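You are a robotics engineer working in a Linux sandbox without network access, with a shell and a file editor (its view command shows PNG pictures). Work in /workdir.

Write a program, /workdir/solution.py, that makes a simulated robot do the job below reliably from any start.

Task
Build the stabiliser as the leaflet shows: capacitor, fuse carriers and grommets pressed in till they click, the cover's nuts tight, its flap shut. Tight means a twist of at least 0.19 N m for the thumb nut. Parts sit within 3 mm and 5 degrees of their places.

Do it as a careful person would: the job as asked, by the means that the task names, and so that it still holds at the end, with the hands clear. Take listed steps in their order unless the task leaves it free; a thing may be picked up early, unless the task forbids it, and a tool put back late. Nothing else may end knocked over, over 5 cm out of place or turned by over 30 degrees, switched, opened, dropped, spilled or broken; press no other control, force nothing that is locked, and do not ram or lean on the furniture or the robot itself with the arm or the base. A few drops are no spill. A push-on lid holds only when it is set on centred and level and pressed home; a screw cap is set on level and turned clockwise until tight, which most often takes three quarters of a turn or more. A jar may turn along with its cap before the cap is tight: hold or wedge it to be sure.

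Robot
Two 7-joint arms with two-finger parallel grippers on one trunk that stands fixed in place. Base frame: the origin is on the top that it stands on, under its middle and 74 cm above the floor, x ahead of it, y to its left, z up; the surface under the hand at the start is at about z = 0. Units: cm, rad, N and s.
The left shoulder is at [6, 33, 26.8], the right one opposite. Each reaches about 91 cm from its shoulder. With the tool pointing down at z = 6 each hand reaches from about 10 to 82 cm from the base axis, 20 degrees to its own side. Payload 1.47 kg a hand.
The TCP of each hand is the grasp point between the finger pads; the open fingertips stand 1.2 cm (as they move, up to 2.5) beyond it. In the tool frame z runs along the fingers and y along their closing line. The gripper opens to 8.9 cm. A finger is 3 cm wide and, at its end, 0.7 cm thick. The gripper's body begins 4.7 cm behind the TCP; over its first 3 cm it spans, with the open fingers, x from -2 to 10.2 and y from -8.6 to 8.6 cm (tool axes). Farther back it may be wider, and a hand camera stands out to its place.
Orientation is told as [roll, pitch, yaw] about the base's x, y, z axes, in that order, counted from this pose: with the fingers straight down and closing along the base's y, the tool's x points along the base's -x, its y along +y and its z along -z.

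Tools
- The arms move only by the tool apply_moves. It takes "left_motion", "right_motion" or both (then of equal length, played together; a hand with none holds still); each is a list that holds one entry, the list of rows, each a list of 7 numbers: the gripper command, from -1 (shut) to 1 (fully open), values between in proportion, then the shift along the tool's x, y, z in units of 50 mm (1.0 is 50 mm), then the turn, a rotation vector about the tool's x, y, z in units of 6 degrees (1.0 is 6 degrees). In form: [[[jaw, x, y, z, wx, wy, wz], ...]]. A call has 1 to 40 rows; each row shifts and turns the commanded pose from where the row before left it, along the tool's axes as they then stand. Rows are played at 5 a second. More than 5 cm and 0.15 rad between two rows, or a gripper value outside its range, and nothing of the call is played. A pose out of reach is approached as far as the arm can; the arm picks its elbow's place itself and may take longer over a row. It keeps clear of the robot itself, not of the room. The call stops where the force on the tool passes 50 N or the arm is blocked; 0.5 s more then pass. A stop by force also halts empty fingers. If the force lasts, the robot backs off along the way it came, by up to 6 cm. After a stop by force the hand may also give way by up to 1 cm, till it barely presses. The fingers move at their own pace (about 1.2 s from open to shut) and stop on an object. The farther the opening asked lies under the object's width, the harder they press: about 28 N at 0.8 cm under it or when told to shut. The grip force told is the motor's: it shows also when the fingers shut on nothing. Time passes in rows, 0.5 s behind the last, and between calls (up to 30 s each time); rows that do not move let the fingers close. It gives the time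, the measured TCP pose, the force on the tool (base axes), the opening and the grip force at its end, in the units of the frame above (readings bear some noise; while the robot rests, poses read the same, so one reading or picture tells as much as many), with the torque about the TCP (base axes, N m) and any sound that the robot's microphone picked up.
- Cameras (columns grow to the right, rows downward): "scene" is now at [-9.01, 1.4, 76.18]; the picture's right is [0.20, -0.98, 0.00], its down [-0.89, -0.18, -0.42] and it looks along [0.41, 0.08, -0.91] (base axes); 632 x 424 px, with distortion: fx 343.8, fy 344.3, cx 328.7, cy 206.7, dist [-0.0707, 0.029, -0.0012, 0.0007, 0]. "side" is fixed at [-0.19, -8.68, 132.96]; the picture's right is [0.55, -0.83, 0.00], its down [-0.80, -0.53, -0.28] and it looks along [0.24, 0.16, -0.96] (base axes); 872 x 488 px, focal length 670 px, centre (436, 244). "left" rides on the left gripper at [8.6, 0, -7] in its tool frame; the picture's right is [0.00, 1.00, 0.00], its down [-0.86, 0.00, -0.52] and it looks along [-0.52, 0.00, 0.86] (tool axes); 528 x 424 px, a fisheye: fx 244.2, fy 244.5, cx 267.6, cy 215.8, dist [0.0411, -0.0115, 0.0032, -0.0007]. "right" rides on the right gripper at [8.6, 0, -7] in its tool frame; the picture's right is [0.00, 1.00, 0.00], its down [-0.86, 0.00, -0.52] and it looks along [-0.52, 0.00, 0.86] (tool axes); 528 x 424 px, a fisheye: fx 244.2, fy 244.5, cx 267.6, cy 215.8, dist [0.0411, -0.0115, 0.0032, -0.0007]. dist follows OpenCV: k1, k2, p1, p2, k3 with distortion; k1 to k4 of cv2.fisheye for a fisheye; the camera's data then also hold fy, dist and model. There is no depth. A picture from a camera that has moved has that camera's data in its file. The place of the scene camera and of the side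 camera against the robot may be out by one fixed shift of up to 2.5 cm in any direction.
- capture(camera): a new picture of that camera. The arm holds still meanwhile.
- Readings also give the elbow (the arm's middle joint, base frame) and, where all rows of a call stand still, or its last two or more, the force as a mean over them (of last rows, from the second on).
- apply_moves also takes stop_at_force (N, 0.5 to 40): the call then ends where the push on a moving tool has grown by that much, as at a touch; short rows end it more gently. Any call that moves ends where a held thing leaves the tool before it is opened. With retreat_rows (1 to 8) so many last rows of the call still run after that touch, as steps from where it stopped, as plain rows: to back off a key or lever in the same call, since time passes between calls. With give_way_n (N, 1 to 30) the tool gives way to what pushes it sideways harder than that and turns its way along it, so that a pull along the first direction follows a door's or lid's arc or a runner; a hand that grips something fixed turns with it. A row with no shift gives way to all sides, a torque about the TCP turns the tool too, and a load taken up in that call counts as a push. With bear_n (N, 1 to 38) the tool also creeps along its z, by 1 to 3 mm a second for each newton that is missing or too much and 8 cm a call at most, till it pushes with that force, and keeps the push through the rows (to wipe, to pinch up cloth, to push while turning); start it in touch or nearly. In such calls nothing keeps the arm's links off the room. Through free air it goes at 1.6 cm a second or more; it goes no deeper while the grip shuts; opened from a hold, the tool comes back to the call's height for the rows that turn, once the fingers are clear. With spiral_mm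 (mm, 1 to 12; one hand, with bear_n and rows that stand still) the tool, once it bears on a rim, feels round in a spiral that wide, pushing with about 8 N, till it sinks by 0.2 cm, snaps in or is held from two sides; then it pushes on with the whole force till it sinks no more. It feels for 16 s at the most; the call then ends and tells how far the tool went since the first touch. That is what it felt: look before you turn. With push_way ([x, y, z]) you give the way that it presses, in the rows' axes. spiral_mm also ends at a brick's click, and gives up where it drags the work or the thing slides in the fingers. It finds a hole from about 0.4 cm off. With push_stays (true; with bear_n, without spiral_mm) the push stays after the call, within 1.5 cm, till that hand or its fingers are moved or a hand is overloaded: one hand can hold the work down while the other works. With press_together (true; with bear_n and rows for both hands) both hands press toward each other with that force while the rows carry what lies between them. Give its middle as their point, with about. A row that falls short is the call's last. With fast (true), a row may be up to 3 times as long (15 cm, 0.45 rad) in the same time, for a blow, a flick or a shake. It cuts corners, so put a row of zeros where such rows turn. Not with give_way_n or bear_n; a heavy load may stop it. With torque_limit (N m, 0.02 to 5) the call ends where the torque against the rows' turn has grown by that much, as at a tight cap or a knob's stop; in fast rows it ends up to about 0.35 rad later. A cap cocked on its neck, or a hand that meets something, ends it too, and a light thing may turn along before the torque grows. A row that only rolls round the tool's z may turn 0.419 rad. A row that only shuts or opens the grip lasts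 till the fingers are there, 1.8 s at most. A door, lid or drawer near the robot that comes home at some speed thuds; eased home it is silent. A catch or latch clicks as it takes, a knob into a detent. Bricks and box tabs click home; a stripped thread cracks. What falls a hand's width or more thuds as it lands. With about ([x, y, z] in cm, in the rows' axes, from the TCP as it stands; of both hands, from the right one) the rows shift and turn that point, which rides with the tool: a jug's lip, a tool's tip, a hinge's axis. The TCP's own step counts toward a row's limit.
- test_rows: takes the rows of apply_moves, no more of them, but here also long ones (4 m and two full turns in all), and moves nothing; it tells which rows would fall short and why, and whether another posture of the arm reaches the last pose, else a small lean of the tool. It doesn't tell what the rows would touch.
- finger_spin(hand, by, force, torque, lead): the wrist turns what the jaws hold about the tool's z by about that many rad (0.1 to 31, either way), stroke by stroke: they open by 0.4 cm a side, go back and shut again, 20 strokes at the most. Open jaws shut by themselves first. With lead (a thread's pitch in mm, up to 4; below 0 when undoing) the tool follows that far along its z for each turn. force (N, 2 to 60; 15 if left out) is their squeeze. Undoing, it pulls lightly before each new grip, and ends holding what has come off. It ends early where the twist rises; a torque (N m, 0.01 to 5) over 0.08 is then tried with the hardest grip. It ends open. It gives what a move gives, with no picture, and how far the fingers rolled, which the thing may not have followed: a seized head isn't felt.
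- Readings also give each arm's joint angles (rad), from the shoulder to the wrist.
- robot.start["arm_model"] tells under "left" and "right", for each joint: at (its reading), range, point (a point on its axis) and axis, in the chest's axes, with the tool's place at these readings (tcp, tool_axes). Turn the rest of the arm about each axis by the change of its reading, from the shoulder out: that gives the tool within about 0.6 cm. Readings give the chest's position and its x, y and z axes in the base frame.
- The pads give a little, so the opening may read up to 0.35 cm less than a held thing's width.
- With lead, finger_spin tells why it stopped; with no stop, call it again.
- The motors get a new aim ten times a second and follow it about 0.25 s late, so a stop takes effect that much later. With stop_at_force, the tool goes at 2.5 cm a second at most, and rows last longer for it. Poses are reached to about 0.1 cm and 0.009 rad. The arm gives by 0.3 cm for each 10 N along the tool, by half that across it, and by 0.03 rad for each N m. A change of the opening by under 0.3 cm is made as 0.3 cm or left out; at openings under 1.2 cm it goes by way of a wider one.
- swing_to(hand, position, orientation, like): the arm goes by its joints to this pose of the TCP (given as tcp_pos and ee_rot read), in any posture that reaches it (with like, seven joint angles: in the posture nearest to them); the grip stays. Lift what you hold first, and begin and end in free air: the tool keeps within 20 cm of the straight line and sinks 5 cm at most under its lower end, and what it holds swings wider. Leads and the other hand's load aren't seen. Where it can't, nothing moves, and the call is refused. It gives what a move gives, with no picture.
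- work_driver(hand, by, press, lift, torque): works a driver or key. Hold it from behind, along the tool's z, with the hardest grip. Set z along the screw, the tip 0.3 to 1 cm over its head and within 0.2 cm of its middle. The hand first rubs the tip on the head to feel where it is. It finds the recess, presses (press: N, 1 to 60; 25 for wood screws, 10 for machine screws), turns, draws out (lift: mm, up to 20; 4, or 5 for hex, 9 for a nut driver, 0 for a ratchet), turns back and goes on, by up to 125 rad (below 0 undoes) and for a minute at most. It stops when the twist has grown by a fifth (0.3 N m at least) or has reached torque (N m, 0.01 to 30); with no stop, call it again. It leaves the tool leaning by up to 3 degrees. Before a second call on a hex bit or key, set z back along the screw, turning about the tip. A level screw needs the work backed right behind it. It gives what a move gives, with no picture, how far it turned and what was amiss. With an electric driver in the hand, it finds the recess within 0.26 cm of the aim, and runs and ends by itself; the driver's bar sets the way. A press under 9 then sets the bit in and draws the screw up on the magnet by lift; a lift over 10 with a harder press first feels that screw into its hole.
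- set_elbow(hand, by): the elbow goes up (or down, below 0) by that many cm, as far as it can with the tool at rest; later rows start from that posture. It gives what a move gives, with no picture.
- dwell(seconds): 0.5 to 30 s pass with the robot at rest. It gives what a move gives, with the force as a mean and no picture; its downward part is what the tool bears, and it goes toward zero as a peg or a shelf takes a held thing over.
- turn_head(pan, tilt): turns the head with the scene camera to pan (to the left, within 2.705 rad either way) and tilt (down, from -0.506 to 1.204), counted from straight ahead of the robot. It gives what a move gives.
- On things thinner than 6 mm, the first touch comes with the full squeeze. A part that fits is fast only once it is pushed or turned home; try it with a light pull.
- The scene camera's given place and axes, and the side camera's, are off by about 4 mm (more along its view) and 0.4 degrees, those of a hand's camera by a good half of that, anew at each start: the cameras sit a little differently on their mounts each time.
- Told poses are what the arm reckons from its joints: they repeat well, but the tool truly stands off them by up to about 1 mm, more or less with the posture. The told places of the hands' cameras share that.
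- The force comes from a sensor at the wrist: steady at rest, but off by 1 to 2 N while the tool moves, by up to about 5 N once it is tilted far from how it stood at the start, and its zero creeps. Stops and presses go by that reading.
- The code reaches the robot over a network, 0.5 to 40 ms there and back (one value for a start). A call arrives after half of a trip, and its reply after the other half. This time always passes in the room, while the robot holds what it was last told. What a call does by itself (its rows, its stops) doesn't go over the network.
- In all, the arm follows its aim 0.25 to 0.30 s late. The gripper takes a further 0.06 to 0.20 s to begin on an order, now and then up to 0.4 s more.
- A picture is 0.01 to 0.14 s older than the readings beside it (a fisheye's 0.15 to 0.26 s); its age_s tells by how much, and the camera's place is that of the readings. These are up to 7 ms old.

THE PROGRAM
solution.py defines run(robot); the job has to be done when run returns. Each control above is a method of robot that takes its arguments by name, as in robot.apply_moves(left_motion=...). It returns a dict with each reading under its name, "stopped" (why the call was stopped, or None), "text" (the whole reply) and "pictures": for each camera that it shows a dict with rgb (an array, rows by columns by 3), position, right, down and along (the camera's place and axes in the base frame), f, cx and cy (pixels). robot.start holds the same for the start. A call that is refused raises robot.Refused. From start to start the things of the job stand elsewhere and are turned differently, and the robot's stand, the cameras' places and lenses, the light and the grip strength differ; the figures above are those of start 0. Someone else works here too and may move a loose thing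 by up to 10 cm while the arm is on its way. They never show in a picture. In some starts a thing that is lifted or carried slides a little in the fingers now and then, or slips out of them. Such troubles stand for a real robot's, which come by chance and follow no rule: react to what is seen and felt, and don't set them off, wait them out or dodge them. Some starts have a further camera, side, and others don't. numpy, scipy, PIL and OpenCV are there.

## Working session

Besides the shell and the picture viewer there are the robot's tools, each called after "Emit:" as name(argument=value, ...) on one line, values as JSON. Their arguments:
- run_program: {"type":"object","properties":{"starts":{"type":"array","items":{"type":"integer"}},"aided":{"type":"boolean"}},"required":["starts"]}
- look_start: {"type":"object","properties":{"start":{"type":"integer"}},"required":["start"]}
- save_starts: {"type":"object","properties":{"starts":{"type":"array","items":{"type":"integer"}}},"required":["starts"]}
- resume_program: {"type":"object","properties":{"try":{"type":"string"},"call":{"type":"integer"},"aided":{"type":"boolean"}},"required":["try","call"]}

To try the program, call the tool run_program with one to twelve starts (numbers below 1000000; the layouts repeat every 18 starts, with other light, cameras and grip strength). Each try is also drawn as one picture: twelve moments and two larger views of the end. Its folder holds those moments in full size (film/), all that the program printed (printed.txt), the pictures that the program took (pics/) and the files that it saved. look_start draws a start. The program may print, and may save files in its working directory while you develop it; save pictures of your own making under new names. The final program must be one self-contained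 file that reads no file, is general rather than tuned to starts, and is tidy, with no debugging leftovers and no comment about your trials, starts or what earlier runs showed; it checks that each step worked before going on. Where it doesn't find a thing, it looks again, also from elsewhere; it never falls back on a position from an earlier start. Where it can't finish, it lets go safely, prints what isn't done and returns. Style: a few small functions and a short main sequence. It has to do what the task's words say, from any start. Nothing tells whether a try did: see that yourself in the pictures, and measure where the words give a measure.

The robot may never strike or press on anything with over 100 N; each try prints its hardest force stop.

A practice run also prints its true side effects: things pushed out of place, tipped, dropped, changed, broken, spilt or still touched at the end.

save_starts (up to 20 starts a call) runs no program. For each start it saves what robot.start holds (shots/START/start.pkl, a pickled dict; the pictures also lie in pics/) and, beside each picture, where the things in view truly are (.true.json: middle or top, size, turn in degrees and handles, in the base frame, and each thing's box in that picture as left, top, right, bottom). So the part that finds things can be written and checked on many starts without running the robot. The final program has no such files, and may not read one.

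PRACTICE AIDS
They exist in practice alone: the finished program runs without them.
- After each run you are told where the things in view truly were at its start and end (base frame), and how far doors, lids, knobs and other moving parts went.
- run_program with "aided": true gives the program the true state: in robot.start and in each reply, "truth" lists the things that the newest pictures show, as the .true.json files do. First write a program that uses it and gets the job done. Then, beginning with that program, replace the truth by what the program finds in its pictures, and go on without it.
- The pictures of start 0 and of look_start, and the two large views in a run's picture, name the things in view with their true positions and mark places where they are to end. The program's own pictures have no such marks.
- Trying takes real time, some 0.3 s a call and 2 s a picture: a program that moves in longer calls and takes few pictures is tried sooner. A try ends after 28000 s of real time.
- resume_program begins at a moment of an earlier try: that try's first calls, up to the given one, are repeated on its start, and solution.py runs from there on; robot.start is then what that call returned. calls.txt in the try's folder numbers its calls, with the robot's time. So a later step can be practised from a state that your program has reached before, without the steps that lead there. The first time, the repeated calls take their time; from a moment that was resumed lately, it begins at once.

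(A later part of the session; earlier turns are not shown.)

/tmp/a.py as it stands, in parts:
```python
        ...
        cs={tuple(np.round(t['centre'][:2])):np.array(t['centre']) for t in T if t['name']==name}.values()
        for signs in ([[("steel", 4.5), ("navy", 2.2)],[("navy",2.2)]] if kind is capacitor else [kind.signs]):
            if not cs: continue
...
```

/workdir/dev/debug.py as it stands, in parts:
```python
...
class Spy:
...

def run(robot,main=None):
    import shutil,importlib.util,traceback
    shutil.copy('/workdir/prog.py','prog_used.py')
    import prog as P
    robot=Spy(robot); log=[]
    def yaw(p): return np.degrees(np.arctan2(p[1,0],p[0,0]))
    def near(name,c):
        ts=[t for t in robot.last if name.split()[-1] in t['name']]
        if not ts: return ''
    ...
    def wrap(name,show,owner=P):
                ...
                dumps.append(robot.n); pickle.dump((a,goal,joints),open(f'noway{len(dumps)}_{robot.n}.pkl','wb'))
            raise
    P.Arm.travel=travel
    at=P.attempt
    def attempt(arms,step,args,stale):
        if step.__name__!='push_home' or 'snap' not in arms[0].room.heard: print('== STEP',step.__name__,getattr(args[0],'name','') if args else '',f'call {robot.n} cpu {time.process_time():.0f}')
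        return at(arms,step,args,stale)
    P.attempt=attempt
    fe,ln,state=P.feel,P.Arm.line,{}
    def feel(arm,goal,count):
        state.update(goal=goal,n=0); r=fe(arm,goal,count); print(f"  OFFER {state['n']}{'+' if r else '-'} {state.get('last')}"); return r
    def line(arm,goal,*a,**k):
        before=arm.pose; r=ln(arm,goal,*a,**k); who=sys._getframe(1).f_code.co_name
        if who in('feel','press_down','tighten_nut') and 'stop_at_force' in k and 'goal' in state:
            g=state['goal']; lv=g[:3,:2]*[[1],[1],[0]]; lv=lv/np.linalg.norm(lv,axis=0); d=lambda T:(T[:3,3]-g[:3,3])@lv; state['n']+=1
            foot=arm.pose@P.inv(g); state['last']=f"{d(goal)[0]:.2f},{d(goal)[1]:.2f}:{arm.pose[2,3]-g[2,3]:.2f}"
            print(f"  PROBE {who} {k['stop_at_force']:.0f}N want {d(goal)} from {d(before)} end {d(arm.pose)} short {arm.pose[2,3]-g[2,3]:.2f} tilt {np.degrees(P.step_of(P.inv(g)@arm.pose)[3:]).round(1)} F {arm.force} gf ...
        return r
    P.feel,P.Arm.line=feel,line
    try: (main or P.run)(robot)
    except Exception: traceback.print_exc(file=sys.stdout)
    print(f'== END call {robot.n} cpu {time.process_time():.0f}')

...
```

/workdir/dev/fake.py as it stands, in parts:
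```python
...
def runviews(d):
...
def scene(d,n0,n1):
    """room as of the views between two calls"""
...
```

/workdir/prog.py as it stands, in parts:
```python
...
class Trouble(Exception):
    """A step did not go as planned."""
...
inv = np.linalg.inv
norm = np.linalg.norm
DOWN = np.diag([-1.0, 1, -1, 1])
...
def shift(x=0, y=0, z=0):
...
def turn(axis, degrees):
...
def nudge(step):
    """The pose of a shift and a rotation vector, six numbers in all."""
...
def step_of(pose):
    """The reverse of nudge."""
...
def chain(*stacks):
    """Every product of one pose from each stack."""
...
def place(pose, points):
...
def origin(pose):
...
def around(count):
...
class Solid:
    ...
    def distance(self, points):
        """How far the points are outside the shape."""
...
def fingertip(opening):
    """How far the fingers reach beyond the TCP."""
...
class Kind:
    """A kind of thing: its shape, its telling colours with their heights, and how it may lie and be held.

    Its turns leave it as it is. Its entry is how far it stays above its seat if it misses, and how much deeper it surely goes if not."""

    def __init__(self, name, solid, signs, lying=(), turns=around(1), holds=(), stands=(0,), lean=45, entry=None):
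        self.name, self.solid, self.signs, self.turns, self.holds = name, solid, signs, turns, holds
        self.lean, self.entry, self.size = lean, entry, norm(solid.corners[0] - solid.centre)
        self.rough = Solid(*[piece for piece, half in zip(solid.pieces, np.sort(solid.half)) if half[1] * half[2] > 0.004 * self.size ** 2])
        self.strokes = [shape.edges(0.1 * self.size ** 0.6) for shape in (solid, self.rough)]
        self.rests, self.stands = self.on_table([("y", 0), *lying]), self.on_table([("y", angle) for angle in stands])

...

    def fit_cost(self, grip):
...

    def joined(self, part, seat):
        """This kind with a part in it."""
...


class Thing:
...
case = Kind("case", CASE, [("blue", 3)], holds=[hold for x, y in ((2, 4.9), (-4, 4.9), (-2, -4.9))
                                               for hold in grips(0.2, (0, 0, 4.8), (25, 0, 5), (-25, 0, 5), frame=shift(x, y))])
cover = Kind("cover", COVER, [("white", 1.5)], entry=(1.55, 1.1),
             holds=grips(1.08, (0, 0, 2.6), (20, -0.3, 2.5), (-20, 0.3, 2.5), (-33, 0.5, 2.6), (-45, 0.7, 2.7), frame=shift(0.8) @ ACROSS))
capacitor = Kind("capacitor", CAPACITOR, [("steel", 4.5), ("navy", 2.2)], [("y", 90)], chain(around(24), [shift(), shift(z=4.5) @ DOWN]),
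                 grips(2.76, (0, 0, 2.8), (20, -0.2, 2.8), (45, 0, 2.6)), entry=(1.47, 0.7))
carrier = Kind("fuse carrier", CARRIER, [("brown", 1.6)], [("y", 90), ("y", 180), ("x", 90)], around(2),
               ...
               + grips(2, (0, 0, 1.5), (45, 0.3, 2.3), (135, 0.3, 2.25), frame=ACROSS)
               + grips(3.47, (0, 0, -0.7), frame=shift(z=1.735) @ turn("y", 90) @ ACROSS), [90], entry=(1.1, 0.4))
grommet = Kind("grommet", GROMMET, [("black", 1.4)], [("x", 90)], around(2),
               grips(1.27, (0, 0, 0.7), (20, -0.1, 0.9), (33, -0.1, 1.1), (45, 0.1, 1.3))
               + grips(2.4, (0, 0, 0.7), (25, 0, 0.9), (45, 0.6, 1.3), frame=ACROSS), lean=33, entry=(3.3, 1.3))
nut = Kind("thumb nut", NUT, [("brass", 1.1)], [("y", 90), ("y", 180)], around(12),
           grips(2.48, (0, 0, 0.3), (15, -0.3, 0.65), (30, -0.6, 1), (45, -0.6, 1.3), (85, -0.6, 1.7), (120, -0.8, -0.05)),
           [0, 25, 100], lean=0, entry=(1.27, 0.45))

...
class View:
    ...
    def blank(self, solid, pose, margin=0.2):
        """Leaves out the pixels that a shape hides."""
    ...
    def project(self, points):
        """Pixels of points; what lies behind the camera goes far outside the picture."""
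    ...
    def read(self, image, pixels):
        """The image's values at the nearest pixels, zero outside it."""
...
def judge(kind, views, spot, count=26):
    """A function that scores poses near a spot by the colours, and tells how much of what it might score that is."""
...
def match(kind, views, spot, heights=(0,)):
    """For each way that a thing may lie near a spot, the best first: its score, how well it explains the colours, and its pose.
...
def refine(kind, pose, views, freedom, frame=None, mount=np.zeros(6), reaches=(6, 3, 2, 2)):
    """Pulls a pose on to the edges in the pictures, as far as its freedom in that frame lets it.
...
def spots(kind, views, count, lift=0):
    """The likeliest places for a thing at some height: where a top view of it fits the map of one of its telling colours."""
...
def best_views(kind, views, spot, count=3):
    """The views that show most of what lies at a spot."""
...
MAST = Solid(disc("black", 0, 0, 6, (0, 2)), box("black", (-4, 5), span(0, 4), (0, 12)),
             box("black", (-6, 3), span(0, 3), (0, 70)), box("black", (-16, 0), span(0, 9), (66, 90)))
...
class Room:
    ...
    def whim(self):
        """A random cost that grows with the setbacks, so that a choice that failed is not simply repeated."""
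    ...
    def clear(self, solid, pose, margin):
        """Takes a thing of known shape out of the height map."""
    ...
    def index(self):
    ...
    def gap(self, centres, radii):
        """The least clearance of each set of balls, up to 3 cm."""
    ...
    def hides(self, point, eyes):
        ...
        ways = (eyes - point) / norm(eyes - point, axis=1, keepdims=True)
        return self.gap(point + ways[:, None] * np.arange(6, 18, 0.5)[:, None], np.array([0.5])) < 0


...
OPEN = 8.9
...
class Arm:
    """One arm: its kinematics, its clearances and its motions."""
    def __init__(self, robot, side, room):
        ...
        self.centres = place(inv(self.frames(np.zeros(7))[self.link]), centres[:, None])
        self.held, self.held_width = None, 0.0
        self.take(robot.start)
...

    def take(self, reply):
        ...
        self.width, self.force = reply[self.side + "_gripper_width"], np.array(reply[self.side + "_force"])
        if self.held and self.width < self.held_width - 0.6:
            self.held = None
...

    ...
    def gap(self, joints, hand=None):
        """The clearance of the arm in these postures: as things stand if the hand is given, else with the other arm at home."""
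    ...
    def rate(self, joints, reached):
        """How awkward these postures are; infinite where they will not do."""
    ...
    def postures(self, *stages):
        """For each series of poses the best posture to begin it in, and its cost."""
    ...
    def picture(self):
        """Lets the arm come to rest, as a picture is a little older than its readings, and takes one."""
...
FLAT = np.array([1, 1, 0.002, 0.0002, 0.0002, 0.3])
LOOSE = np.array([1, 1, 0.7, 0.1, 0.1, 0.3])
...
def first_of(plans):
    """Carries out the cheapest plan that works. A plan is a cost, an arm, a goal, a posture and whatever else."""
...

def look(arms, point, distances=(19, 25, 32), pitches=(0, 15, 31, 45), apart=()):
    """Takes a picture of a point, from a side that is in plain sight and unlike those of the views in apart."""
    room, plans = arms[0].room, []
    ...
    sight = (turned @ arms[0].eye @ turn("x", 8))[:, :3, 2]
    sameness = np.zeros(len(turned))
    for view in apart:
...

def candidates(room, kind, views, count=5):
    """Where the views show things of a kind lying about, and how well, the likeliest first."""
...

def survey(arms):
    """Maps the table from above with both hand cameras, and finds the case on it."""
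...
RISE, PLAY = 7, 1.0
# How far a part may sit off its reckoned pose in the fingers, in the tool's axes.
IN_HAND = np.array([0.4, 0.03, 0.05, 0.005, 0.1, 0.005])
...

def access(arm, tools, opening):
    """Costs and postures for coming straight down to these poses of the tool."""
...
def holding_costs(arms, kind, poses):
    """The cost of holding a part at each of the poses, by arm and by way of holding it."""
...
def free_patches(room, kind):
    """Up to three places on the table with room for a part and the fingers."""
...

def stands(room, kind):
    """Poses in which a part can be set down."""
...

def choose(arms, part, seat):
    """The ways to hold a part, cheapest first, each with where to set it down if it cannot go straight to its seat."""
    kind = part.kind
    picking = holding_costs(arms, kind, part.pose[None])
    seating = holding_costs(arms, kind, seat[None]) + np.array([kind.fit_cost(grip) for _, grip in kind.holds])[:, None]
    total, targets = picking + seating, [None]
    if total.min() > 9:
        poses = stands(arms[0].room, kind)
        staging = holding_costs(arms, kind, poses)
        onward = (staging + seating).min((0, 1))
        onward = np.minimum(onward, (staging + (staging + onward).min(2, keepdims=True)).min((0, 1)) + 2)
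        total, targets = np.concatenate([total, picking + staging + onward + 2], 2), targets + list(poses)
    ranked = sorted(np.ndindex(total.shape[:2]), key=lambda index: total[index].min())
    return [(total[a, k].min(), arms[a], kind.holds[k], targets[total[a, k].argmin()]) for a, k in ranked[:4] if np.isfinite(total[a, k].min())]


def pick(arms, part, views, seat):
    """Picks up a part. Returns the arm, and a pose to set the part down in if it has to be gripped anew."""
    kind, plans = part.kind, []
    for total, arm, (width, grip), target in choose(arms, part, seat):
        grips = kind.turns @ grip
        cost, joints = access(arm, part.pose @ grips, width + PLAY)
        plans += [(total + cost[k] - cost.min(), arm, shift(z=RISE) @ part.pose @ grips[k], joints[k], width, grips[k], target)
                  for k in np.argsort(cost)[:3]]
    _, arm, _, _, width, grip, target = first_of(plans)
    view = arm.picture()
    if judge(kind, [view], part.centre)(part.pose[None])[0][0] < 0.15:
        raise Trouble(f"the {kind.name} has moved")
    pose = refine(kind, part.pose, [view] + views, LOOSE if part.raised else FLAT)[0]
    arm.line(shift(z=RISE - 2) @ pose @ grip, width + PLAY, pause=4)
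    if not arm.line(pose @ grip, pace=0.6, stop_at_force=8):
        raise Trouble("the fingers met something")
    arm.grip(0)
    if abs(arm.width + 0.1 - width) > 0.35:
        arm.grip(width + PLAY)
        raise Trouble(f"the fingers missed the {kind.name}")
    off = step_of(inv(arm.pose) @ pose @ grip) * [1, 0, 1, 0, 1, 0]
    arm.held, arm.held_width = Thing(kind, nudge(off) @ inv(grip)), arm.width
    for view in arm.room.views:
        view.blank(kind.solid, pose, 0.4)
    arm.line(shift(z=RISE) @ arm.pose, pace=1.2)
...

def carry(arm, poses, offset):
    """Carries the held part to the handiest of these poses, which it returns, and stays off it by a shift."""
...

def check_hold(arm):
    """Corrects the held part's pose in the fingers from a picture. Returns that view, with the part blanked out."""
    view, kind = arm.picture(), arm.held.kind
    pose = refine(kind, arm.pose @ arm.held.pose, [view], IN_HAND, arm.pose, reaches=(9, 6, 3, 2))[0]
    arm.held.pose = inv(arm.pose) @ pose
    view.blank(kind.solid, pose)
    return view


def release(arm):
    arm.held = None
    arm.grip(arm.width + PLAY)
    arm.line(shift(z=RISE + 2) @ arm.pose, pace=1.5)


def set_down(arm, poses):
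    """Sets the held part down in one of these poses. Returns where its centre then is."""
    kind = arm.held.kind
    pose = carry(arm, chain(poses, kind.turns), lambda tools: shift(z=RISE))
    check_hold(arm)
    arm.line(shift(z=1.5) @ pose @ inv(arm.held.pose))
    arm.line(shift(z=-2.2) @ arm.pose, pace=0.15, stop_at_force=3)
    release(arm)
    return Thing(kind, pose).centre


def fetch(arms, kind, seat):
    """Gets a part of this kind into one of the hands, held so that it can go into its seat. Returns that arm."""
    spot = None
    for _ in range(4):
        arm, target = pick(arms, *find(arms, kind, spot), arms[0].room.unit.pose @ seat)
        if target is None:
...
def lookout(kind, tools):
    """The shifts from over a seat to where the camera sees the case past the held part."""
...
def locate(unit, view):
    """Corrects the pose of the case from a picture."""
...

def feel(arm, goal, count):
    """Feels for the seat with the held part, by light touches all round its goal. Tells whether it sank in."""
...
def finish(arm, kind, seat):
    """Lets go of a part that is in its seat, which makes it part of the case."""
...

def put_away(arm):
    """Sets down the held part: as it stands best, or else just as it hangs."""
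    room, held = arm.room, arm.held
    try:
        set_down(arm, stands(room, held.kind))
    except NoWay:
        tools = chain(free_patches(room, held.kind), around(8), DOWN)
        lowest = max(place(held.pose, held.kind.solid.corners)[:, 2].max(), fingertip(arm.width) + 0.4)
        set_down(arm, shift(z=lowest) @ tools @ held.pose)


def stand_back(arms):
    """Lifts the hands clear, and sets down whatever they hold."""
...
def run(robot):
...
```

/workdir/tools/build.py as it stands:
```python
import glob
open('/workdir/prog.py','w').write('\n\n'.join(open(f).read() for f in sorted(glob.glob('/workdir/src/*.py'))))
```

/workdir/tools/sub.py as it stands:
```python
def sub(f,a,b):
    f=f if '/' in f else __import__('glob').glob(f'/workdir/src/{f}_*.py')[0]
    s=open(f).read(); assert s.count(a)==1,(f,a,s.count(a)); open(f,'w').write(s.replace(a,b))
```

```bash
cd /workdir && PYTHONPATH=tools python - <<'E'
from sub import sub
sub('d','''    fit = 0
    for colour''','''    fits = []
    for colour''')
sub('d','''        fit = fit + np.max([cv2.filter2D(shown / seen, -1, mask / mask.sum() - ~mask / (~mask).sum(), borderType=cv2.BORDER_CONSTANT)
                            for mask in tops == colour if mask.any()], 0).clip(0)
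''','''        fits.append(np.max([cv2.filter2D(shown / seen, -1, mask / mask.sum() - ~mask / (~mask).sum(), borderType=cv2.BORDER_CONSTANT)
                            for mask in tops == colour if mask.any()], 0).clip(0))
    fit = np.sqrt(fits[-1] * sum(fits))
''')
sub('d','where a top view of it fits the map of one of its telling colours.','where a top view of it fits the maps of its telling colours, above all the last.')
E
sed -i 's/,\[("navy",2.2)\]\] if/] if/' /tmp/a.py; tools/py /tmp/a.py | cut -d'|' -f3,4 | tr '\n' ';'
```

```text
 capa 0(0.2) | carr 1(1.3),0(2.0) ; capa 0(0.2) | carr 0(0.9),1(0.8) ; capa 0(0.7) | carr 0(1.9),1(1.2) ; capa 0(0.2) | carr 1(1.1),0(0.8) ; capa 0(0.3) | carr 1(0.4),0(0.8) ; capa 0(0.2) | carr 0(0.8),1(1.4) ; capa 0(0.1) | carr 5(1.0),0(0.5) ; capa 0(0.1) | carr 2(1.7),0(1.8) ; capa 5(0.3) | carr 0(1.1),1(1.3) ; capa 0(0.1) | carr 0(1.5),1(0.8) ; capa 0(0.4) | carr 1(1.1),0(0.9) ; capa 0(0.3) | carr 1(0.9),0(1.1) ; capa 0(0.3) | carr 1(0.4),0(0.6) ;lying capa 0(0.3) 0.4s;lying capa 0(0.3) 0.3s;
```

```bash
cd /workdir && PYTHONPATH=tools python - <<'E'
from sub import sub
sub('d','fit = np.sqrt(fits[-1] * sum(fits))','fit = np.sqrt(fits[-1] * (0.75 * fits[0] + 0.25 * fits[-1]))')
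E
tools/py /tmp/a.py | cut -d'|' -f3 | tr '\n' ';'
cat > /tmp/b.py <<'E'
from fake import *
import re
# flush test on all grommet finds
def tones(pose,view):
    xs=np.linspace(-.5,.5,7)
    def tone(x,y): return view.read(view.colour[...,:3],view.project(origin(pose@shift(x,y,2.4)))).mean(0)
    ribs=min(tone(xs,-.42)[0],tone(xs,.42)[0]); mid=min((tone(xs,y) for y in(-.07,0,.07)),key=lambda c:c[0])
    ends=[norm((tone(s*np.array([.95,1.05]),0)-mid)*[1,3,3]) for s in(1,-1)]
    return round(float(ribs-mid[0]),2),np.round(ends,2)
for d in sorted(glob.glob('/workdir/runs/021*')):
    d=d.split('/')[-1]; views,L=runviews(d); last=0; done=set()
    for l in open(f'/workdir/runs/{d}/log.txt'):
        m=re.match(r'#(\d+)',l)
        if m: last=int(m[1])
        m=re.match(r'  refine \S+ grommet c=\[(.*?)\].*truth \[(.*?)\] yaw (\S+) tilt (\S+)',l)
        if m and last not in done:
            done.add(last); c=np.array(m[1].split(),float); t=np.array(m[2].split(','),float)
            if t[2]>1.3 or norm(c-t)>.5: continue
            vs=[v for v in views if v.n<=last][-2:]
            if vs[-1].caller!='look': continue
            pose=refine(grommet,match(grommet,vs,c)[0][2],vs,FLAT)[0]
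            print(d,m[3],m[4],f'yaw {np.degrees(np.arctan2(pose[1,0],pose[0,0])):.0f} up {pose[2,2]:.0f}',[(f'{np.degrees(np.arccos((origin(v.pose)-c)[2]/norm(origin(v.pose)-c))):.0f}deg',*tones(pose,v)) for v in vs])
E
tools/py /tmp/b.py | sed 's/array//g'
```

```text
 capa 0(0.2) ; capa 0(0.2) ; capa 0(0.7) ; capa 0(0.2) ; capa 0(0.3) ; capa 0(0.2) ; capa 0(0.1) ; capa 0(0.1) ; capa 3(0.3) ; capa 0(0.1) ; capa 0(0.4) ; capa 0(0.3) ; capa 0(0.3) ;lying capa 0(0.3) 0.3s;lying capa 0(0.3) 0.4s;021_start0 45.0 0 yaw -135 up 1 [('24deg', -0.06, ([0.48, 0.59])), ('24deg', -0.03, ([1.18, 0.65]))]
021_start0 -75.0 0 yaw 105 up 1 [('24deg', 0.01, ([0.52, 1.27])), ('24deg', -0.01, ([0.48, 0.59]))]
021_start0 -45.0 0 yaw 135 up 1 [('24deg', -0.09, ([0.42, 1.29])), ('24deg', -0.05, ([0.49, 0.47]))]
021_start0 90.0 0 yaw 91 up 1 [('25deg', -0.02, ([0.53, 0.42])), ('24deg', -0.03, ([0.7 , 1.12]))]
021_start0 135.0 0 yaw -45 up 1 [('9deg', -0.03, ([0.97, 0.59])), ('24deg', -0.0, ([0.58, 0.33]))]
021_start0 -90.0 0 yaw 91 up 1 [('25deg', -0.0, ([0.4 , 0.53])), ('24deg', 0.0, ([0.5 , 1.16]))]
021_start0 100.0 90 yaw 100 up 1 [('10deg', 0.43, ([0.46, 0.23])), ('25deg', 0.39, ([1.17, 0.05]))]
021_start0 -45.0 0 yaw -44 up 1 [('25deg', 0.01, ([0.6 , 0.34])), ('24deg', -0.0, ([0.89, 0.33]))]
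021_start10 -1.0 0 yaw 179 up 1 [('23deg', -0.04, ([0.39, 1.63])), ('23deg', -0.05, ([0.48, 0.73]))]
021_start10 109.0 0 yaw -71 up 1 [('23deg', 0.01, ([0.52, 0.67])), ('23deg', 0.01, ([0.38, 0.68]))]
021_start10 80.0 90 yaw -12 up 1 [('23deg', 0.41, ([0.28, 0.03])), ('23deg', 0.41, ([0.14, 0.54]))]
021_start10 80.0 90 yaw -10 up 1 [('8deg', 0.75, ([1.03, 0.22])), ('23deg', 0.41, ([0.23, 0.67]))]
021_start10 80.0 90 yaw 168 up 1 [('23deg', 0.37, ([0.03, 0.92])), ('23deg', 0.44, ([0.66, 0.02]))]
021_start10 80.0 90 yaw -11 up 1 [('23deg', 0.28, ([0.88, 0.07])), ('23deg', 0.34, ([0.17, 0.44]))]
021_start13 75.0 0 yaw -105 up 1 [('8deg', -0.01, ([0.67, 0.4 ])), ('23deg', 0.01, ([0.48, 0.8 ]))]
021_start13 -90.0 0 yaw -90 up 1 [('23deg', -0.01, ([1.18, 0.32])), ('23deg', 0.0, ([0.64, 0.72]))]
021_start13 14.0 0 yaw -166 up 1 [('8deg', -0.04, ([0.57, 0.81])), ('23deg', -0.06, ([0.91, 1.55]))]
021_start2 33.0 0 yaw -146 up 1 [('23deg', -0.05, ([0.47, 0.52])), ('23deg', -0.01, ([1.12, 0.5 ]))]
021_start2 157.0 0 yaw 157 up 1 [('23deg', -0.0, ([0.65, 1.63])), ('22deg', 0.01, ([0.61, 0.37]))]
021_start5 -75.0 0 yaw -75 up 1 [('33deg', -0.0, ([1.2 , 0.32])), ('8deg', -0.0, ([0.98, 0.64]))]
021_start5 -6.0 0 yaw 174 up 1 [('23deg', -0.0, ([1.02, 1.15])), ('24deg', -0.0, ([0.25, 0.19]))]
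021_start5 -75.0 0 yaw -75 up 1 [('9deg', -0.1, ([1.2 , 0.51])), ('23deg', -0.03, ([0.51, 0.42]))]
021_start6 5.0 0 yaw -175 up 1 [('23deg', -0.12, ([0.49, 1.57])), ('23deg', -0.04, ([0.41, 0.67]))]
021_start6 10.0 0 yaw 10 up 1 [('8deg', -0.0, ([0.62, 0.85])), ('22deg', 0.0, ([0.36, 1.33]))]
021_start6 -180.0 0 yaw 180 up 1 [('8deg', -0.05, ([0.43, 1.01])), ('23deg', 0.01, ([0.55, 0.67]))]
021_start6 -180.0 0 yaw 179 up 1 [('8deg', 0.0, ([0.34, 1.05])), ('23deg', 0.0, ([0.43, 0.47]))]
```

```bash
cd /workdir && PYTHONPATH=tools python - <<'E'
from sub import sub
# ---- look
sub('g','''    """Takes a picture of a point, from a side that is in plain sight and unlike those of the views in apart."""''',
'''    """Takes a picture of a point in plain sight: from above, or else from a side unlike those of the views in apart."""''')
sub('g','pitches=(0, 15, 31, 45)','pitches=(0, 12, 23, 34, 45)')
sub('g','sameness = np.zeros(len(turned))','sameness = 2 * norm(sight[:, :2], axis=1) * (not apart)')
s=open('src/g_look.py').read()
a=s.index('def candidates('); b=s.index('def survey(')
s=s[:a]+'''def candidates(room, kind, views, count=6):
    """Where the views show things of a kind lying on the table, and how well, the likeliest first."""
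    for spot in spots(kind, views, count):
        _, quality, pose = match(kind, best_views(kind, views, spot), spot)[0]
        thing = Thing(kind, pose)
        if quality > 0.18 and not room.in_case(thing.centre):
            yield quality, thing.centre


def flush_edge(pose, view):
    """A standing grommet's true pose, told from above: its top edge is flush, while the others have a dark groove."""
    def tone(x, y):
        return view.read(view.colour[..., :3], view.project(origin(pose @ shift(x, y, 2.4)))).mean(0) * [1, 3, 3]
    along = np.linspace(-0.5, 0.5, 7)
    middle = min((tone(along, y) for y in (-0.07, 0, 0.07)), key=lambda colour: colour[0])
    if min(tone(along, y)[0] for y in (-0.42, 0.42)) < middle[0] + 0.14:
        return pose
    top = min((-1, 1), key=lambda end: norm(tone(end * np.array([0.95, 1.05]), 0) - middle))
    return pose @ shift(z=1.2) @ turn("y", 90 * top) @ shift(z=-1.2)


def examine(kind, views, spot):
    """Fits a thing closely: flat on the table unless it clearly lies on something."""
    flat, raised = match(kind, views, spot), match(kind, views, spot, (0.5, 1.5, 2.5))
    perched = kind is cover or kind is carrier and flat[0][2][2, 2] > 0.9 or raised[0][0] > 1.15 * flat[0][0]
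    matches = raised if perched else flat
    fits = [(quality, *refine(kind, pose, views, LOOSE if perched else FLAT))
            for score, quality, pose in matches if score >= 0.85 * matches[0][0]]
    quality, pose, share, _ = max(fits, key=lambda fit: fit[2], default=(0, None, 0, None))
    if quality + share > 0.92:
        return Thing(kind, flush_edge(pose, views[0]) if kind is grommet and pose[2, 2] > 0.7 else pose, perched)


def search_table(arms, kind, spot):
    """Looks for a part near a spot, from two sides. Returns it, or None, and the views."""
    room, distances = arms[0].room, np.array([17, 23, 30]) + 0.7 * kind.size
    views = [look(arms, spot, distances)]
    seen = [(norm(centre - spot) - 20 * quality, centre) for quality, centre in candidates(room, kind, views, 3) if norm(centre - spot) < 12]
    spot = min(seen, key=lambda sight: sight[0], default=(0, spot))[1]
    views.append(look(arms, spot, distances, apart=views))
    thing = examine(kind, views, spot)
    return (None if thing is None or room.in_case(thing.centre) else thing), views


def search_case(arms, kind):
    """Looks for a part that has fallen into the case or on to it. Returns it, or None, and the views."""
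    room, unit = arms[0].room, arms[0].room.unit
    views = [look(arms, point, (20, 26)) for point in place(unit.pose, [[-5, 0, 4], [5, 0, 4]])]
    sights = [(0.3, None)]
    for lift in (0.3, 2, 3.6, 5.2, 6.8):
        for spot in filter(room.in_case, spots(kind, views, 8, lift)):
            _, quality, pose = match(kind, views, spot, (lift, lift + 0.8))[0]
            thing = Thing(kind, pose, True)
            if unit.kind.solid.distance(place(inv(unit.pose), [thing.centre]))[0] > 0.4:
                sights.append((quality, thing))
    return max(sights, key=lambda sight: sight[0])[1], views


def find(arms, kind, near=None):
    """Finds a loose part: near a given spot, or where the survey hints at one, or else in the case."""
    room = arms[0].room
    leads = [(1, near)] if near is not None else list(candidates(room, kind, room.views))
    merits = np.array([quality - 0.08 * rank + 0.3 * room.whim() for rank, (quality, _) in enumerate(leads)])
    searches = [functools.partial(search_table, arms, kind, leads[k][1]) for k in np.argsort(-merits)[:3]]
    searches.insert((merits > 0.4).sum() or 1, functools.partial(search_case, arms, kind))
    for search in searches:
        with contextlib.suppress(NoWay):
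            thing, views = search()
            if thing:
                room.clear(kind.solid, thing.pose, 0.9)
                return thing, views
    raise Trouble(f"no {kind.name} is to be seen")


'''+s[b:]
open('src/g_look.py','w').write(s)
# ---- room
sub('e','''        return self.gap(point + ways[:, None] * np.arange(6, 18, 0.5)[:, None], np.array([0.5])) < 0''',
'''        points = point + ways[:, None] * np.arange(1, 18, 0.5)[:, None]
        behind_case = self.unit and self.unit.kind.solid.distance(place(inv(self.unit.pose), points[:, 6:])).min(1) < 1
        return np.logical_or(behind_case, self.gap(points[:, 10:], np.array([0.5])) < 0).astype(bool)

    def in_case(self, point):
        """Whether a point is within the outline of the case."""
        return (abs(place(inv(self.unit.pose), [point])[0, :2]) < [10.9, 5.3]).all()''')
sub('e','''        behind_case = self.unit and self.unit.kind.solid.distance(place(inv(self.unit.pose), points[:, 6:])).min(1) < 1
        return np.logical_or(behind_case, self.gap(points[:, 10:], np.array([0.5])) < 0).astype(bool)''',
'''        hidden = self.gap(points[:, 10:], np.array([0.5])) < 0
        if self.unit and not self.in_case(point):
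            hidden |= self.unit.kind.solid.distance(place(inv(self.unit.pose), points[:, 4:])).min(1) < 1
        return hidden''')
# ---- handle
s=open('src/h_handle.py').read()
a=s.index('# How far a part may sit'); b=s.index('def access(')
s=s[:a]+'''# How far a part may slide and turn in the fingers, in the tool's axes.
IN_HAND = np.array([0.4, 0.03, 0.4, 0.005, 0.03, 0.005])


'''+s[b:]
a=s.index('def choose('); b=s.index('def carry(')
s=s[:a]+'''def choose(arms, part, seat):
    """The ways to hold a part, cheapest first, each with where to set it down if it cannot go straight to its seat."""
    kind = part.kind
    picking = holding_costs(arms, kind, part.pose[None])
    seating = holding_costs(arms, kind, seat[None]) + np.array([kind.fit_cost(grip) for _, grip in kind.holds])[:, None]
    total, targets = picking + seating, [None]
    if total.min() > 9:
        poses = chain(free_patches(arms[0].room, kind), around(8), kind.stands)
        staging = holding_costs(arms, kind, poses)
        onward = (staging + seating).min((0, 1))
        onward = np.minimum(onward, (staging + (staging + onward).min(2, keepdims=True)).min((0, 1)) + 2)
        total, targets = np.concatenate([total, picking + staging + onward + 2], 2), targets + list(poses)
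    ranked = sorted(np.ndindex(total.shape[:2]), key=lambda index: total[index].min())
    return [(total[a, k].min(), arms[a], kind.holds[k], targets[total[a, k].argmin()]) for a, k in ranked[:4] if np.isfinite(total[a, k].min())]


def snatches(arms, part):
    """Ways to get any hold on a part in a tight spot, just to lay it on a free patch of table."""
    balls, ways = part.kind.solid.balls(), []
    points = place(part.pose, balls[:, :3]) - part.centre
    depth = (balls[:, 3] - points[:, 2]).max()
    targets = chain(free_patches(arms[0].room, part.kind), around(8), shift(*([0, 0, depth] - part.centre)) @ part.pose)
    tips = shift(np.array([[0], [-0.8], [0.8]]), 0, [0.45 - depth, max(0.45 - depth, -0.2)])
    for heading, arm in itertools.product(around(24), arms):
        width = 2 * (abs(points @ heading[:3, 1]) + balls[:, 3]).max()
        if width < OPEN - 2 * PLAY:
            tools = chain(shift(*part.centre) @ heading, tips, turn("y", [0, -25, 25]), DOWN @ shift(z=-fingertip(width)))
            cost = access(arm, tools, width + PLAY)[0] + np.arange(len(tools)) / len(tools)
            ways.append((cost.min() + width, arm, (width, inv(part.pose) @ tools[cost.argmin()]), targets))
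    return sorted(ways, key=lambda way: way[0])[:6]


def pick(arms, part, views, seat):
    """Picks up a part. Returns the arm, and where to set the part down if it has to be gripped anew."""
    room, kind, plans = arms[0].room, part.kind, []
    ways = [] if room.in_case(part.centre) or room.setbacks == 4 and kind is not cover else choose(arms, part, seat)
    for total, arm, (width, grip), target in ways or snatches(arms, part):
        grips = kind.turns @ grip if ways else grip[None]
        cost, joints = access(arm, part.pose @ grips, width + PLAY)
        plans += [(total + cost[k] - cost.min(), arm, shift(z=RISE) @ part.pose @ grips[k], joints[k], width, grips[k], target)
                  for k in np.argsort(cost)[:3] if np.isfinite(cost[k])]
    _, arm, _, _, width, grip, target = first_of(plans)
    view = arm.picture()
    if judge(kind, [view], part.centre)(part.pose[None])[0][0] < 0.15:
        raise Trouble(f"the {kind.name} has moved")
    pose = refine(kind, part.pose, [view] + views, LOOSE if part.raised else FLAT)[0] if ways else part.pose
    arm.line(shift(z=RISE - 2) @ pose @ grip, width + PLAY, pause=4)
    if not arm.line(pose @ grip, pace=0.6, stop_at_force=8) and (ways or arm.pose[2, 3] > (pose @ grip)[2, 3] + 1):
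        raise Trouble("the fingers met something")
    arm.grip(0)
    if abs(arm.width + 0.1 - width) > (0.35 if ways else width - 0.7):
        arm.grip(width + PLAY)
        raise Trouble(f"the fingers missed the {kind.name}")
    off = step_of(inv(arm.pose) @ pose @ grip) * [1, 0, 1, 0, 1, 0]
    arm.held, arm.held_width, arm.source = Thing(kind, nudge(off) @ inv(grip)), arm.width, pose
    for view in room.views:
        view.blank(kind.solid, pose, 0.4)
    arm.line(shift(z=RISE) @ arm.pose, pace=1.2)
    return arm, target


'''+s[b:]
a=s.index('def stands('); b=s.index('def choose(')
s=s[:a]+s[b:]
a=s.index('def check_hold('); b=s.index('def fetch(')
s=s[:a]+'''def check_hold(arm):
    """Takes a picture and makes up for it if the held part has slid in the fingers. Returns that view, with the part blanked out."""
    view, held = arm.picture(), arm.held
    pose, share, _ = refine(held.kind, arm.pose @ held.pose, [view], IN_HAND, arm.pose, reaches=(9, 6, 3, 2))
    seen = Thing(held.kind, inv(arm.pose) @ pose)
    if share > 0.5 and norm(seen.centre - held.centre) > 0.35:
        arm.held = seen
    view.blank(held.kind.solid, arm.pose @ arm.held.pose, 0.4)
    return view


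def release(arm):
    arm.held = None
    arm.grip(arm.width + PLAY)
    arm.line(shift(z=RISE + 2) @ arm.pose, pace=1.5)


def set_down(arm, poses):
    """Sets the held part down in one of these poses. Returns where its centre then is."""
    kind = arm.held.kind
    pose = carry(arm, chain(poses, kind.turns), lambda tools: shift(z=RISE))
    arm.line(shift(z=1.5) @ pose @ inv(arm.held.pose), pace=0.6, stop_at_force=6)
    arm.line(shift(z=-2.2) @ arm.pose, pace=0.15, stop_at_force=3)
    release(arm)
    return Thing(kind, pose).centre


'''+s[b:]
s=s.replace('for _ in range(4):\n        arm, target','for _ in range(7):\n        arm, target')
a=s.index('def feel(')
s=s[:a]+'''def bear(arm, force, track, **options):
    """Presses straight down with a steady force while the tool follows a track of offsets."""
    rows = [[-1, *step.tolist(), 0, 0, 0] for step in np.diff(track, axis=0) @ arm.pose[:3, :3] / 5]
    arm.take(arm.robot.apply_moves(**{arm.side + "_motion": [rows]}, bear_n=force, push_way=(-arm.pose[2, :3]).tolist(), **options))


def feel(arm, goal):
    """Lowers the held part towards its goal and, if it rests on a rim, feels round. Tells whether it sank in.

    A grommet cannot circle once it straddles the wall, so it is rubbed first across the wall and then along it."""
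    (rim, drop), axes = arm.held.kind.entry, arm.room.unit.pose[:3]
    zigzag = np.interp(np.arange(37), [0, 9, 27, 36], [0, 1, -1, 0])
    arm.line(shift(z=rim + 0.6) @ goal, pace=0.4, pause=3, stop_at_force=6)
    arm.line(shift(z=rim - drop - 0.3) @ goal, pace=0.1, stop_at_force=4)
    for _ in range(3 if arm.held.kind is grommet else 1):
        short = arm.pose[2, 3] - goal[2, 3]
        if short < rim - drop:
            break
        if arm.held.kind is grommet:
            bear(arm, 5, np.outer(zigzag, 0.2 * axes[:, 1] if short > rim - 0.2 else 0.35 * axes[:, 0]))
        else:
            bear(arm, 9, np.zeros((6, 3)), spiral_mm=4)
    return arm.pose[2, 3] - goal[2, 3] < rim - drop


def offer(arm, seat):
    """Starts the held part into its seat. Returns the height that the tool has when the part is home."""
    unit, kind = arm.room.unit, arm.held.kind
    seat = inv(unit.pose) @ carry(arm, unit.pose @ seat @ kind.turns, lambda tools: lookout(kind, tools))
    post = arm.pose
    for _ in range(3):
        locate(unit, check_hold(arm))
        goal = unit.pose @ seat @ inv(arm.held.pose)
        arm.line(shift(z=RISE + 2) @ goal)
        if feel(arm, goal):
            return goal[2, 3]
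        arm.line(shift(z=goal[2, 3] + RISE + 2 - arm.pose[2, 3]) @ arm.pose, pace=0.6)
        arm.line(post)
    raise Trouble(f"the {kind.name} does not go in")
'''
open('src/h_handle.py','w').write(s)
sub('f','self.held, self.held_width = None, 0.0','self.held, self.held_width, self.source = None, 0.0, None')
s=open('src/i_job.py').read()
a=s.index('def put_away('); b=s.index('def stand_back(')
s=s[:a]+'''def put_away(arm):
    """Puts the held part back where it came from, or else down on whatever is below."""
    try:
        set_down(arm, arm.source)
    except NoWay:
        arm.line(shift(z=-arm.pose[2, 3]) @ arm.pose, pace=0.4, stop_at_force=4)
        release(arm)


'''+s[b:]
open('src/i_job.py','w').write(s)
E
cat > dev/inject.py <<'E'
"""dev only: drops parts on purpose and offsets goals, to exercise the recovery"""
import numpy as np,os
def arm_faults(robot,rate=.6,kinds=None,offset=.15,seed=None,most=1):
    import prog as P
    start=int(os.getcwd().split('start')[-1]); rnd=np.random.default_rng(start if seed is None else seed+start); done={}
    offer,feel,attempt=P.offer,P.feel,P.attempt; step=[0]
    def att(*a): step[0]+=1; return attempt(*a)
    def off(arm,seat):
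        kind=arm.held.kind; r=rate.get(kind.name.split()[-1],0) if isinstance(rate,dict) else rate
        if done.setdefault(step[0],0)<most:
            done[step[0]]+=1
            if rnd.random()<r:
                goal=(arm.room.unit.pose@seat)[:3,3]+[0,0,arm.pose[2,3]+3]-[0,0,(arm.room.unit.pose@seat)[2,3]]; here=arm.pose[:3,3]; u=rnd.choice([0,.3,.5,.7,.85,1])
                way=goal-here; way[2]=0; T=P.shift(*(u*way+[0,0,(max(15,here[2]+2)-here[2])*min(2*u,1)]))@arm.pose
                T=(P.shift(*T[:3,3])@P.around(8)@P.shift(*-T[:3,3])@T) if u else T[None]
                j,c=arm.postures(T); P.first_of(zip(c,[arm]*8,T,j))
                print(f'  INJECT drop {kind.name} u={u} at {arm.pose[:3,3]}')
                w=arm.width; arm.held=None; arm.line(P.shift(*(way/np.linalg.norm(way)*6*(0<u<1)))@arm.pose,w+1.5,pace=rnd.uniform(1.5,3),pause=3)
                raise P.Trouble('the part slipped out of the fingers (injected)')
        return offer(arm,seat)
    def fe(arm,goal):
        d=np.r_[rnd.uniform(-offset,offset,2),0]; print('  INJECT offset',d@arm.room.unit.pose[:3,:3]); return feel(arm,P.shift(*d)@goal)
    P.offer,P.attempt=off,att
    if offset: P.feel=fe
E
python - <<'E'
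s=open('/workdir/dev/debug.py').read()
a=s.index('    fe,ln,state='); b=s.index('    try: (main or P.run)')
s=s[:a]+'''    fe,ln,br,state=P.feel,P.Arm.line,P.bear,{}
    def where(arm):
        g=state['goal']; return (arm.pose[:3,3]-g[:3,3])@arm.room.unit.pose[:3,:3]
    def feel(arm,goal):
        state.update(goal=goal,n=''); r=fe(arm,goal); print(f"  OFFER {state['n']}{'+' if r else '-'}"); return r
    def bear(arm,force,track,**k):
        a=where(arm); br(arm,force,track,**k); b=where(arm); how='s' if k else 'x' if abs(track[9]@arm.room.unit.pose[:3,0])>.1 else 'y'
        state['n']+=f"{how}{b[2]:.2f} "; print(f"  PROBE bear {how} from {a} to {b} F {arm.force} {arm.reply['stopped']}")
    def line(arm,goal,*a,**k):
        r=ln(arm,goal,*a,**k); who=sys._getframe(1).f_code.co_name
        if who in('feel','press_down','tighten_nut') and 'stop_at_force' in k and 'goal' in state:
            if who=='feel' and k['stop_at_force']<5: state['n']+=f"{where(arm)[2]:.2f} "
            print(f"  PROBE {who} {k['stop_at_force']:.0f}N end {where(arm)} tilt {np.degrees(P.step_of(P.inv(state['goal'])@arm.pose)[3:]).round(1)} F {arm.force} {'stop' if not r else ''} {arm.room.heard}")
        return r
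    P.feel,P.Arm.line,P.bear=feel,line,bear
    wrap('snatches',lambda r,*a:'SNATCH '+('; '.join(f"{c:.1f} {arm.side} w{h[0]:.1f}" for c,arm,h,t in r[:3]) or 'NONE'))
    wrap('search_case',lambda r,arms,kind:'INCASE '+(f"{r[0].centre} local {P.place(P.inv(arms[0].room.unit.pose),[r[0].centre])[0]} {near(kind.name,r[0].centre)}" if r[0] else 'nothing'))
    wrap('flush_edge',lambda r,pose,view:f"up={r[2,:3]} {near('grommet',pose[:3,3])}")
    if before: before(robot)
'''+s[b:]
s=s.replace('def run(robot,main=None):','def run(robot,main=None,before=None):')
open('/workdir/dev/debug.py','w').write(s)
E
sed -i 's/grep -E "^==|TROUBLE|OFFER|/grep -E "^==|TROUBLE|OFFER|INJECT drop|SNATCH|INCASE|/; s/s\/  OFFER\/o\/;/s\/  OFFER\/o\/; s\/  INJECT drop .* (u=\\S+).*\/DROP \\1\/; s\/.*SNATCH (\\S+).*\/snatch \\1\/; s\/.*INCASE .*local (\\[[^]]*\\]).*\/incase \\1\/; s\/.*INCASE nothing\/incase none\/; s\/.*injected.*\/\/;/' tools/lg; cat tools/lg | tail -1 | cut -c1-400; cat tools/dev_solution.py; python tools/build.py; python -c "import prog"; python -m pyflakes prog.py 2>/dev/null
```

```text
for d in /workdir/runs/$1*; do echo "#### ${d##*/}"; grep -E "^==|TROUBLE|OFFER|INJECT drop|SNATCH|INCASE|leant|REFUSED|Error|^Stopped" $d/log.txt | sed -E 's/  TROUBLE (Trouble )?/!/; s/  OFFER/o/; s/  INJECT drop .* (u=\S+).*/DROP \1/; s/.*SNATCH (\S+).*/snatch \1/; s/.*INCASE .*local (\[[^]]*\]).*/incase \1/; s/.*INCASE nothing/incase none/; s/.*injected.*//; s/== STEP /\n/; s/ cpu.*//; s/^#[0-
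import sys; sys.path[:0]=['/workdir','/workdir/dev']
import debug
def run(robot): debug.run(robot)
```

```bash
cd /workdir && PYTHONPATH=tools python - <<'E'
from sub import sub
sub('b','entry=(1.55, 1.1)','entry=(1.55, 1.1, 4)'); sub('b','entry=(1.47, 0.7)','entry=(1.47, 0.7, 5)'); sub('b','entry=(1.1, 0.4)','entry=(1.1, 0.3, 8)')
sub('b','entry=(3.3, 1.3)','entry=(3.3, 1.3, 5)'); sub('b','entry=(1.27, 0.45)','entry=(1.27, 0.4, 3)')
sub('b','''    Its turns leave it as it is. Its entry is how far it stays above its seat if it misses, and how much deeper it surely goes if not."""''',
'''    Its turns leave it as it is. Its entry is how far it stays above its seat if it misses, how much deeper it surely
    goes if not, and the force to feel that with."""''')
sub('h','(rim, drop), axes','(rim, drop, force), axes')
sub('h','arm.line(shift(z=rim - drop - 0.3) @ goal, pace=0.1, stop_at_force=4)','arm.line(shift(z=rim - drop - 0.5) @ goal, pace=0.1, stop_at_force=force)')
sub('f','''        if self.held and self.width < self.held_width - 0.6:''','''        if self.held and (self.width < 0.6 or "left the tool" in reply["text"]):''')
sub('f','self.held, self.held_width, self.source = None, 0.0, None','self.held, self.source = None, None')
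sub('h','arm.held, arm.held_width, arm.source = Thing(kind, nudge(off) @ inv(grip)), arm.width, pose','arm.held, arm.source = Thing(kind, nudge(off) @ inv(grip)), pose')
sub('i','''    offer(arm, seat)
    finish(arm, cover, seat)''','''    offer(arm, seat)
    arm.line(shift(z=-0.6) @ arm.pose, pace=0.1, stop_at_force=4)
    finish(arm, cover, seat)''')
sub('dev/debug.py',"k['stop_at_force']<5:","k['stop_at_force']!=6:")
E
grep -h "left the tool" -r runs/021_start3/*.txt runs/021_start0/printed.txt 2>/dev/null | head -3 | cut -c1-250
cat > /tmp/a.py <<'E'
from fake import *
import re,time,prog
def calls(d,pat):
    out=[];last=0
    for l in open(f'/workdir/runs/{d}/log.txt'):
        m=re.match(r'#(\d+)',l)
        if m: last=int(m[1])
        if re.search(pat,l): out.append(last)
    return out
for d,kind,c,k in (('021_start9',carrier,[34.6,8.4,1.7],0),('021_start10',grommet,[31.7,1.5,1.2],1),('021_start0',carrier,[37.6,13.3,1],0)):
    ns=calls(d,'choose.*NONE')
    room,arms,vs=scene(d,ns[k]+1,ns[k+1])
    th=examine(kind,vs[-2:],np.array(c)); room.clear(kind.solid,th.pose,.9)
    t=time.time(); w=snatches(arms,th); print(d,f'{time.time()-t:.1f}s',[(round(c,1),a.side,round(h[0],1),origin(th.pose@h[1]).round(1).tolist()) for c,a,h,t in w[:3]])
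    top=[v for v in vs if norm((origin(v.pose)-room.unit.centre)[:2])<22][:2]; it=iter(top*3)
    prog.look=lambda *a,**k:next(it)
    t=time.time(); r=prog.search_case(arms,kind)[0]; print(f'  {time.time()-t:.1f}s',r and place(inv(room.unit.pose),[r.centre]))
    print('  ',[(round(q,2),c.round(0).tolist()) for q,c in candidates(room,kind,room.views)])
E
tools/py /tmp/a.py
```

```text
#74 apply r t=107.8 p=[32.89, 8.0, 11.72] F=[-0.2, 0.1, -0.2] w=0.0   STOP stopped in row 6 (right hand): the held thing left the tool; the comma 
021_start9 1.3s [(np.float64(4.2), 'right', np.float64(3.2), [35.0, 10.2, 3.8]), (np.float64(4.5), 'right', np.float64(3.7), [35.0, 9.1, 2.9]), (np.float64(4.5), 'right', np.float64(2.5), [34.6, 10.2, 3.8])]
  6.5s [[-8.01  1.27 10.14]]
   [(np.float64(0.59), [35.0, 8.0, 2.0]), (np.float64(0.28), [57.0, -13.0, 2.0]), (np.float64(0.45), [55.0, 40.0, 2.0]), (np.float64(0.23), [7.0, 28.0, 2.0])]
021_start10 1.4s [(np.float64(1.7), 'right', np.float64(1.4), [31.6, 1.5, 3.5]), (np.float64(1.8), 'left', np.float64(1.4), [31.6, 1.5, 3.5]), (np.float64(1.9), 'left', np.float64(1.4), [31.6, 1.5, 3.5])]
  5.0s [[-3.66  2.81  4.73]]
   [(np.float64(0.62), [32.0, 1.0, 1.0]), (np.float64(0.24), [58.0, 40.0, 1.0]), (np.float64(0.29), [25.0, -43.0, 1.0]), (np.float64(0.2), [45.0, 35.0, 1.0]), (np.float64(0.24), [-2.0, 2.0, 1.0])]
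021_start0 1.3s [(np.float64(5.1), 'right', np.float64(4.9), [37.6, 13.3, 2.7]), (np.float64(5.3), 'right', np.float64(5.0), [37.6, 13.3, 2.7]), (np.float64(5.3), 'right', np.float64(4.9), [37.6, 13.3, 2.7])]
  5.0s [[-1.46 -0.02  7.21]]
   [(np.float64(0.59), [38.0, 13.0, 1.0]), (np.float64(0.33), [54.0, 50.0, 2.0]), (np.float64(0.27), [58.0, -1.0, 2.0]), (np.float64(0.31), [56.0, 36.0, 1.0]), (np.float64(0.22), [55.0, 34.0, 1.0])]
```

```bash
cd /workdir && PYTHONPATH=tools python - <<'E'
from sub import sub
sub('g','''    sights = [(0.3, None)]
''','''    for view, (other, seat) in itertools.product(views, room.seated):
        if other is kind:
            view.blank(kind.solid, unit.pose @ seat, 0.3)
    sights, balls = [(0.35, None)], kind.solid.balls()
''')
sub('g','''            thing = Thing(kind, pose, True)
            if unit.kind.solid.distance(place(inv(unit.pose), [thing.centre]))[0] > 0.4:
                sights.append((quality, thing))''','''            gap = (unit.kind.solid.distance(place(inv(unit.pose) @ pose, balls[:, :3])) - balls[:, 3]).min()
            sights.append((quality - 0.3 * max(abs(gap) - 0.4, 0), Thing(kind, pose, True)))''')
sub('e','self.fixtures, self.unit, self.heard = [MAST], None, ""','self.fixtures, self.unit, self.seated, self.heard = [MAST], None, [], ""')
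sub('i','''    arm.room.unit.kind = arm.room.unit.kind.joined(kind, seat)''','''    arm.room.unit.kind = arm.room.unit.kind.joined(kind, seat)
    arm.room.seated.append((kind, seat))''')
E
cat > solution.py <<'E'
import sys; sys.path[:0]=['/workdir','/workdir/dev']
import debug,inject,os
def run(robot):
    start=int(os.getcwd().split('start')[-1])
    debug.run(robot,before=lambda r:inject.arm_faults(r,rate=dict(capacitor=.4,carrier=.4,grommet=.7,nut=.5,cover=0),offset=.15))
E
python tools/build.py; python -c "import prog"
```

```text
(no output)
```

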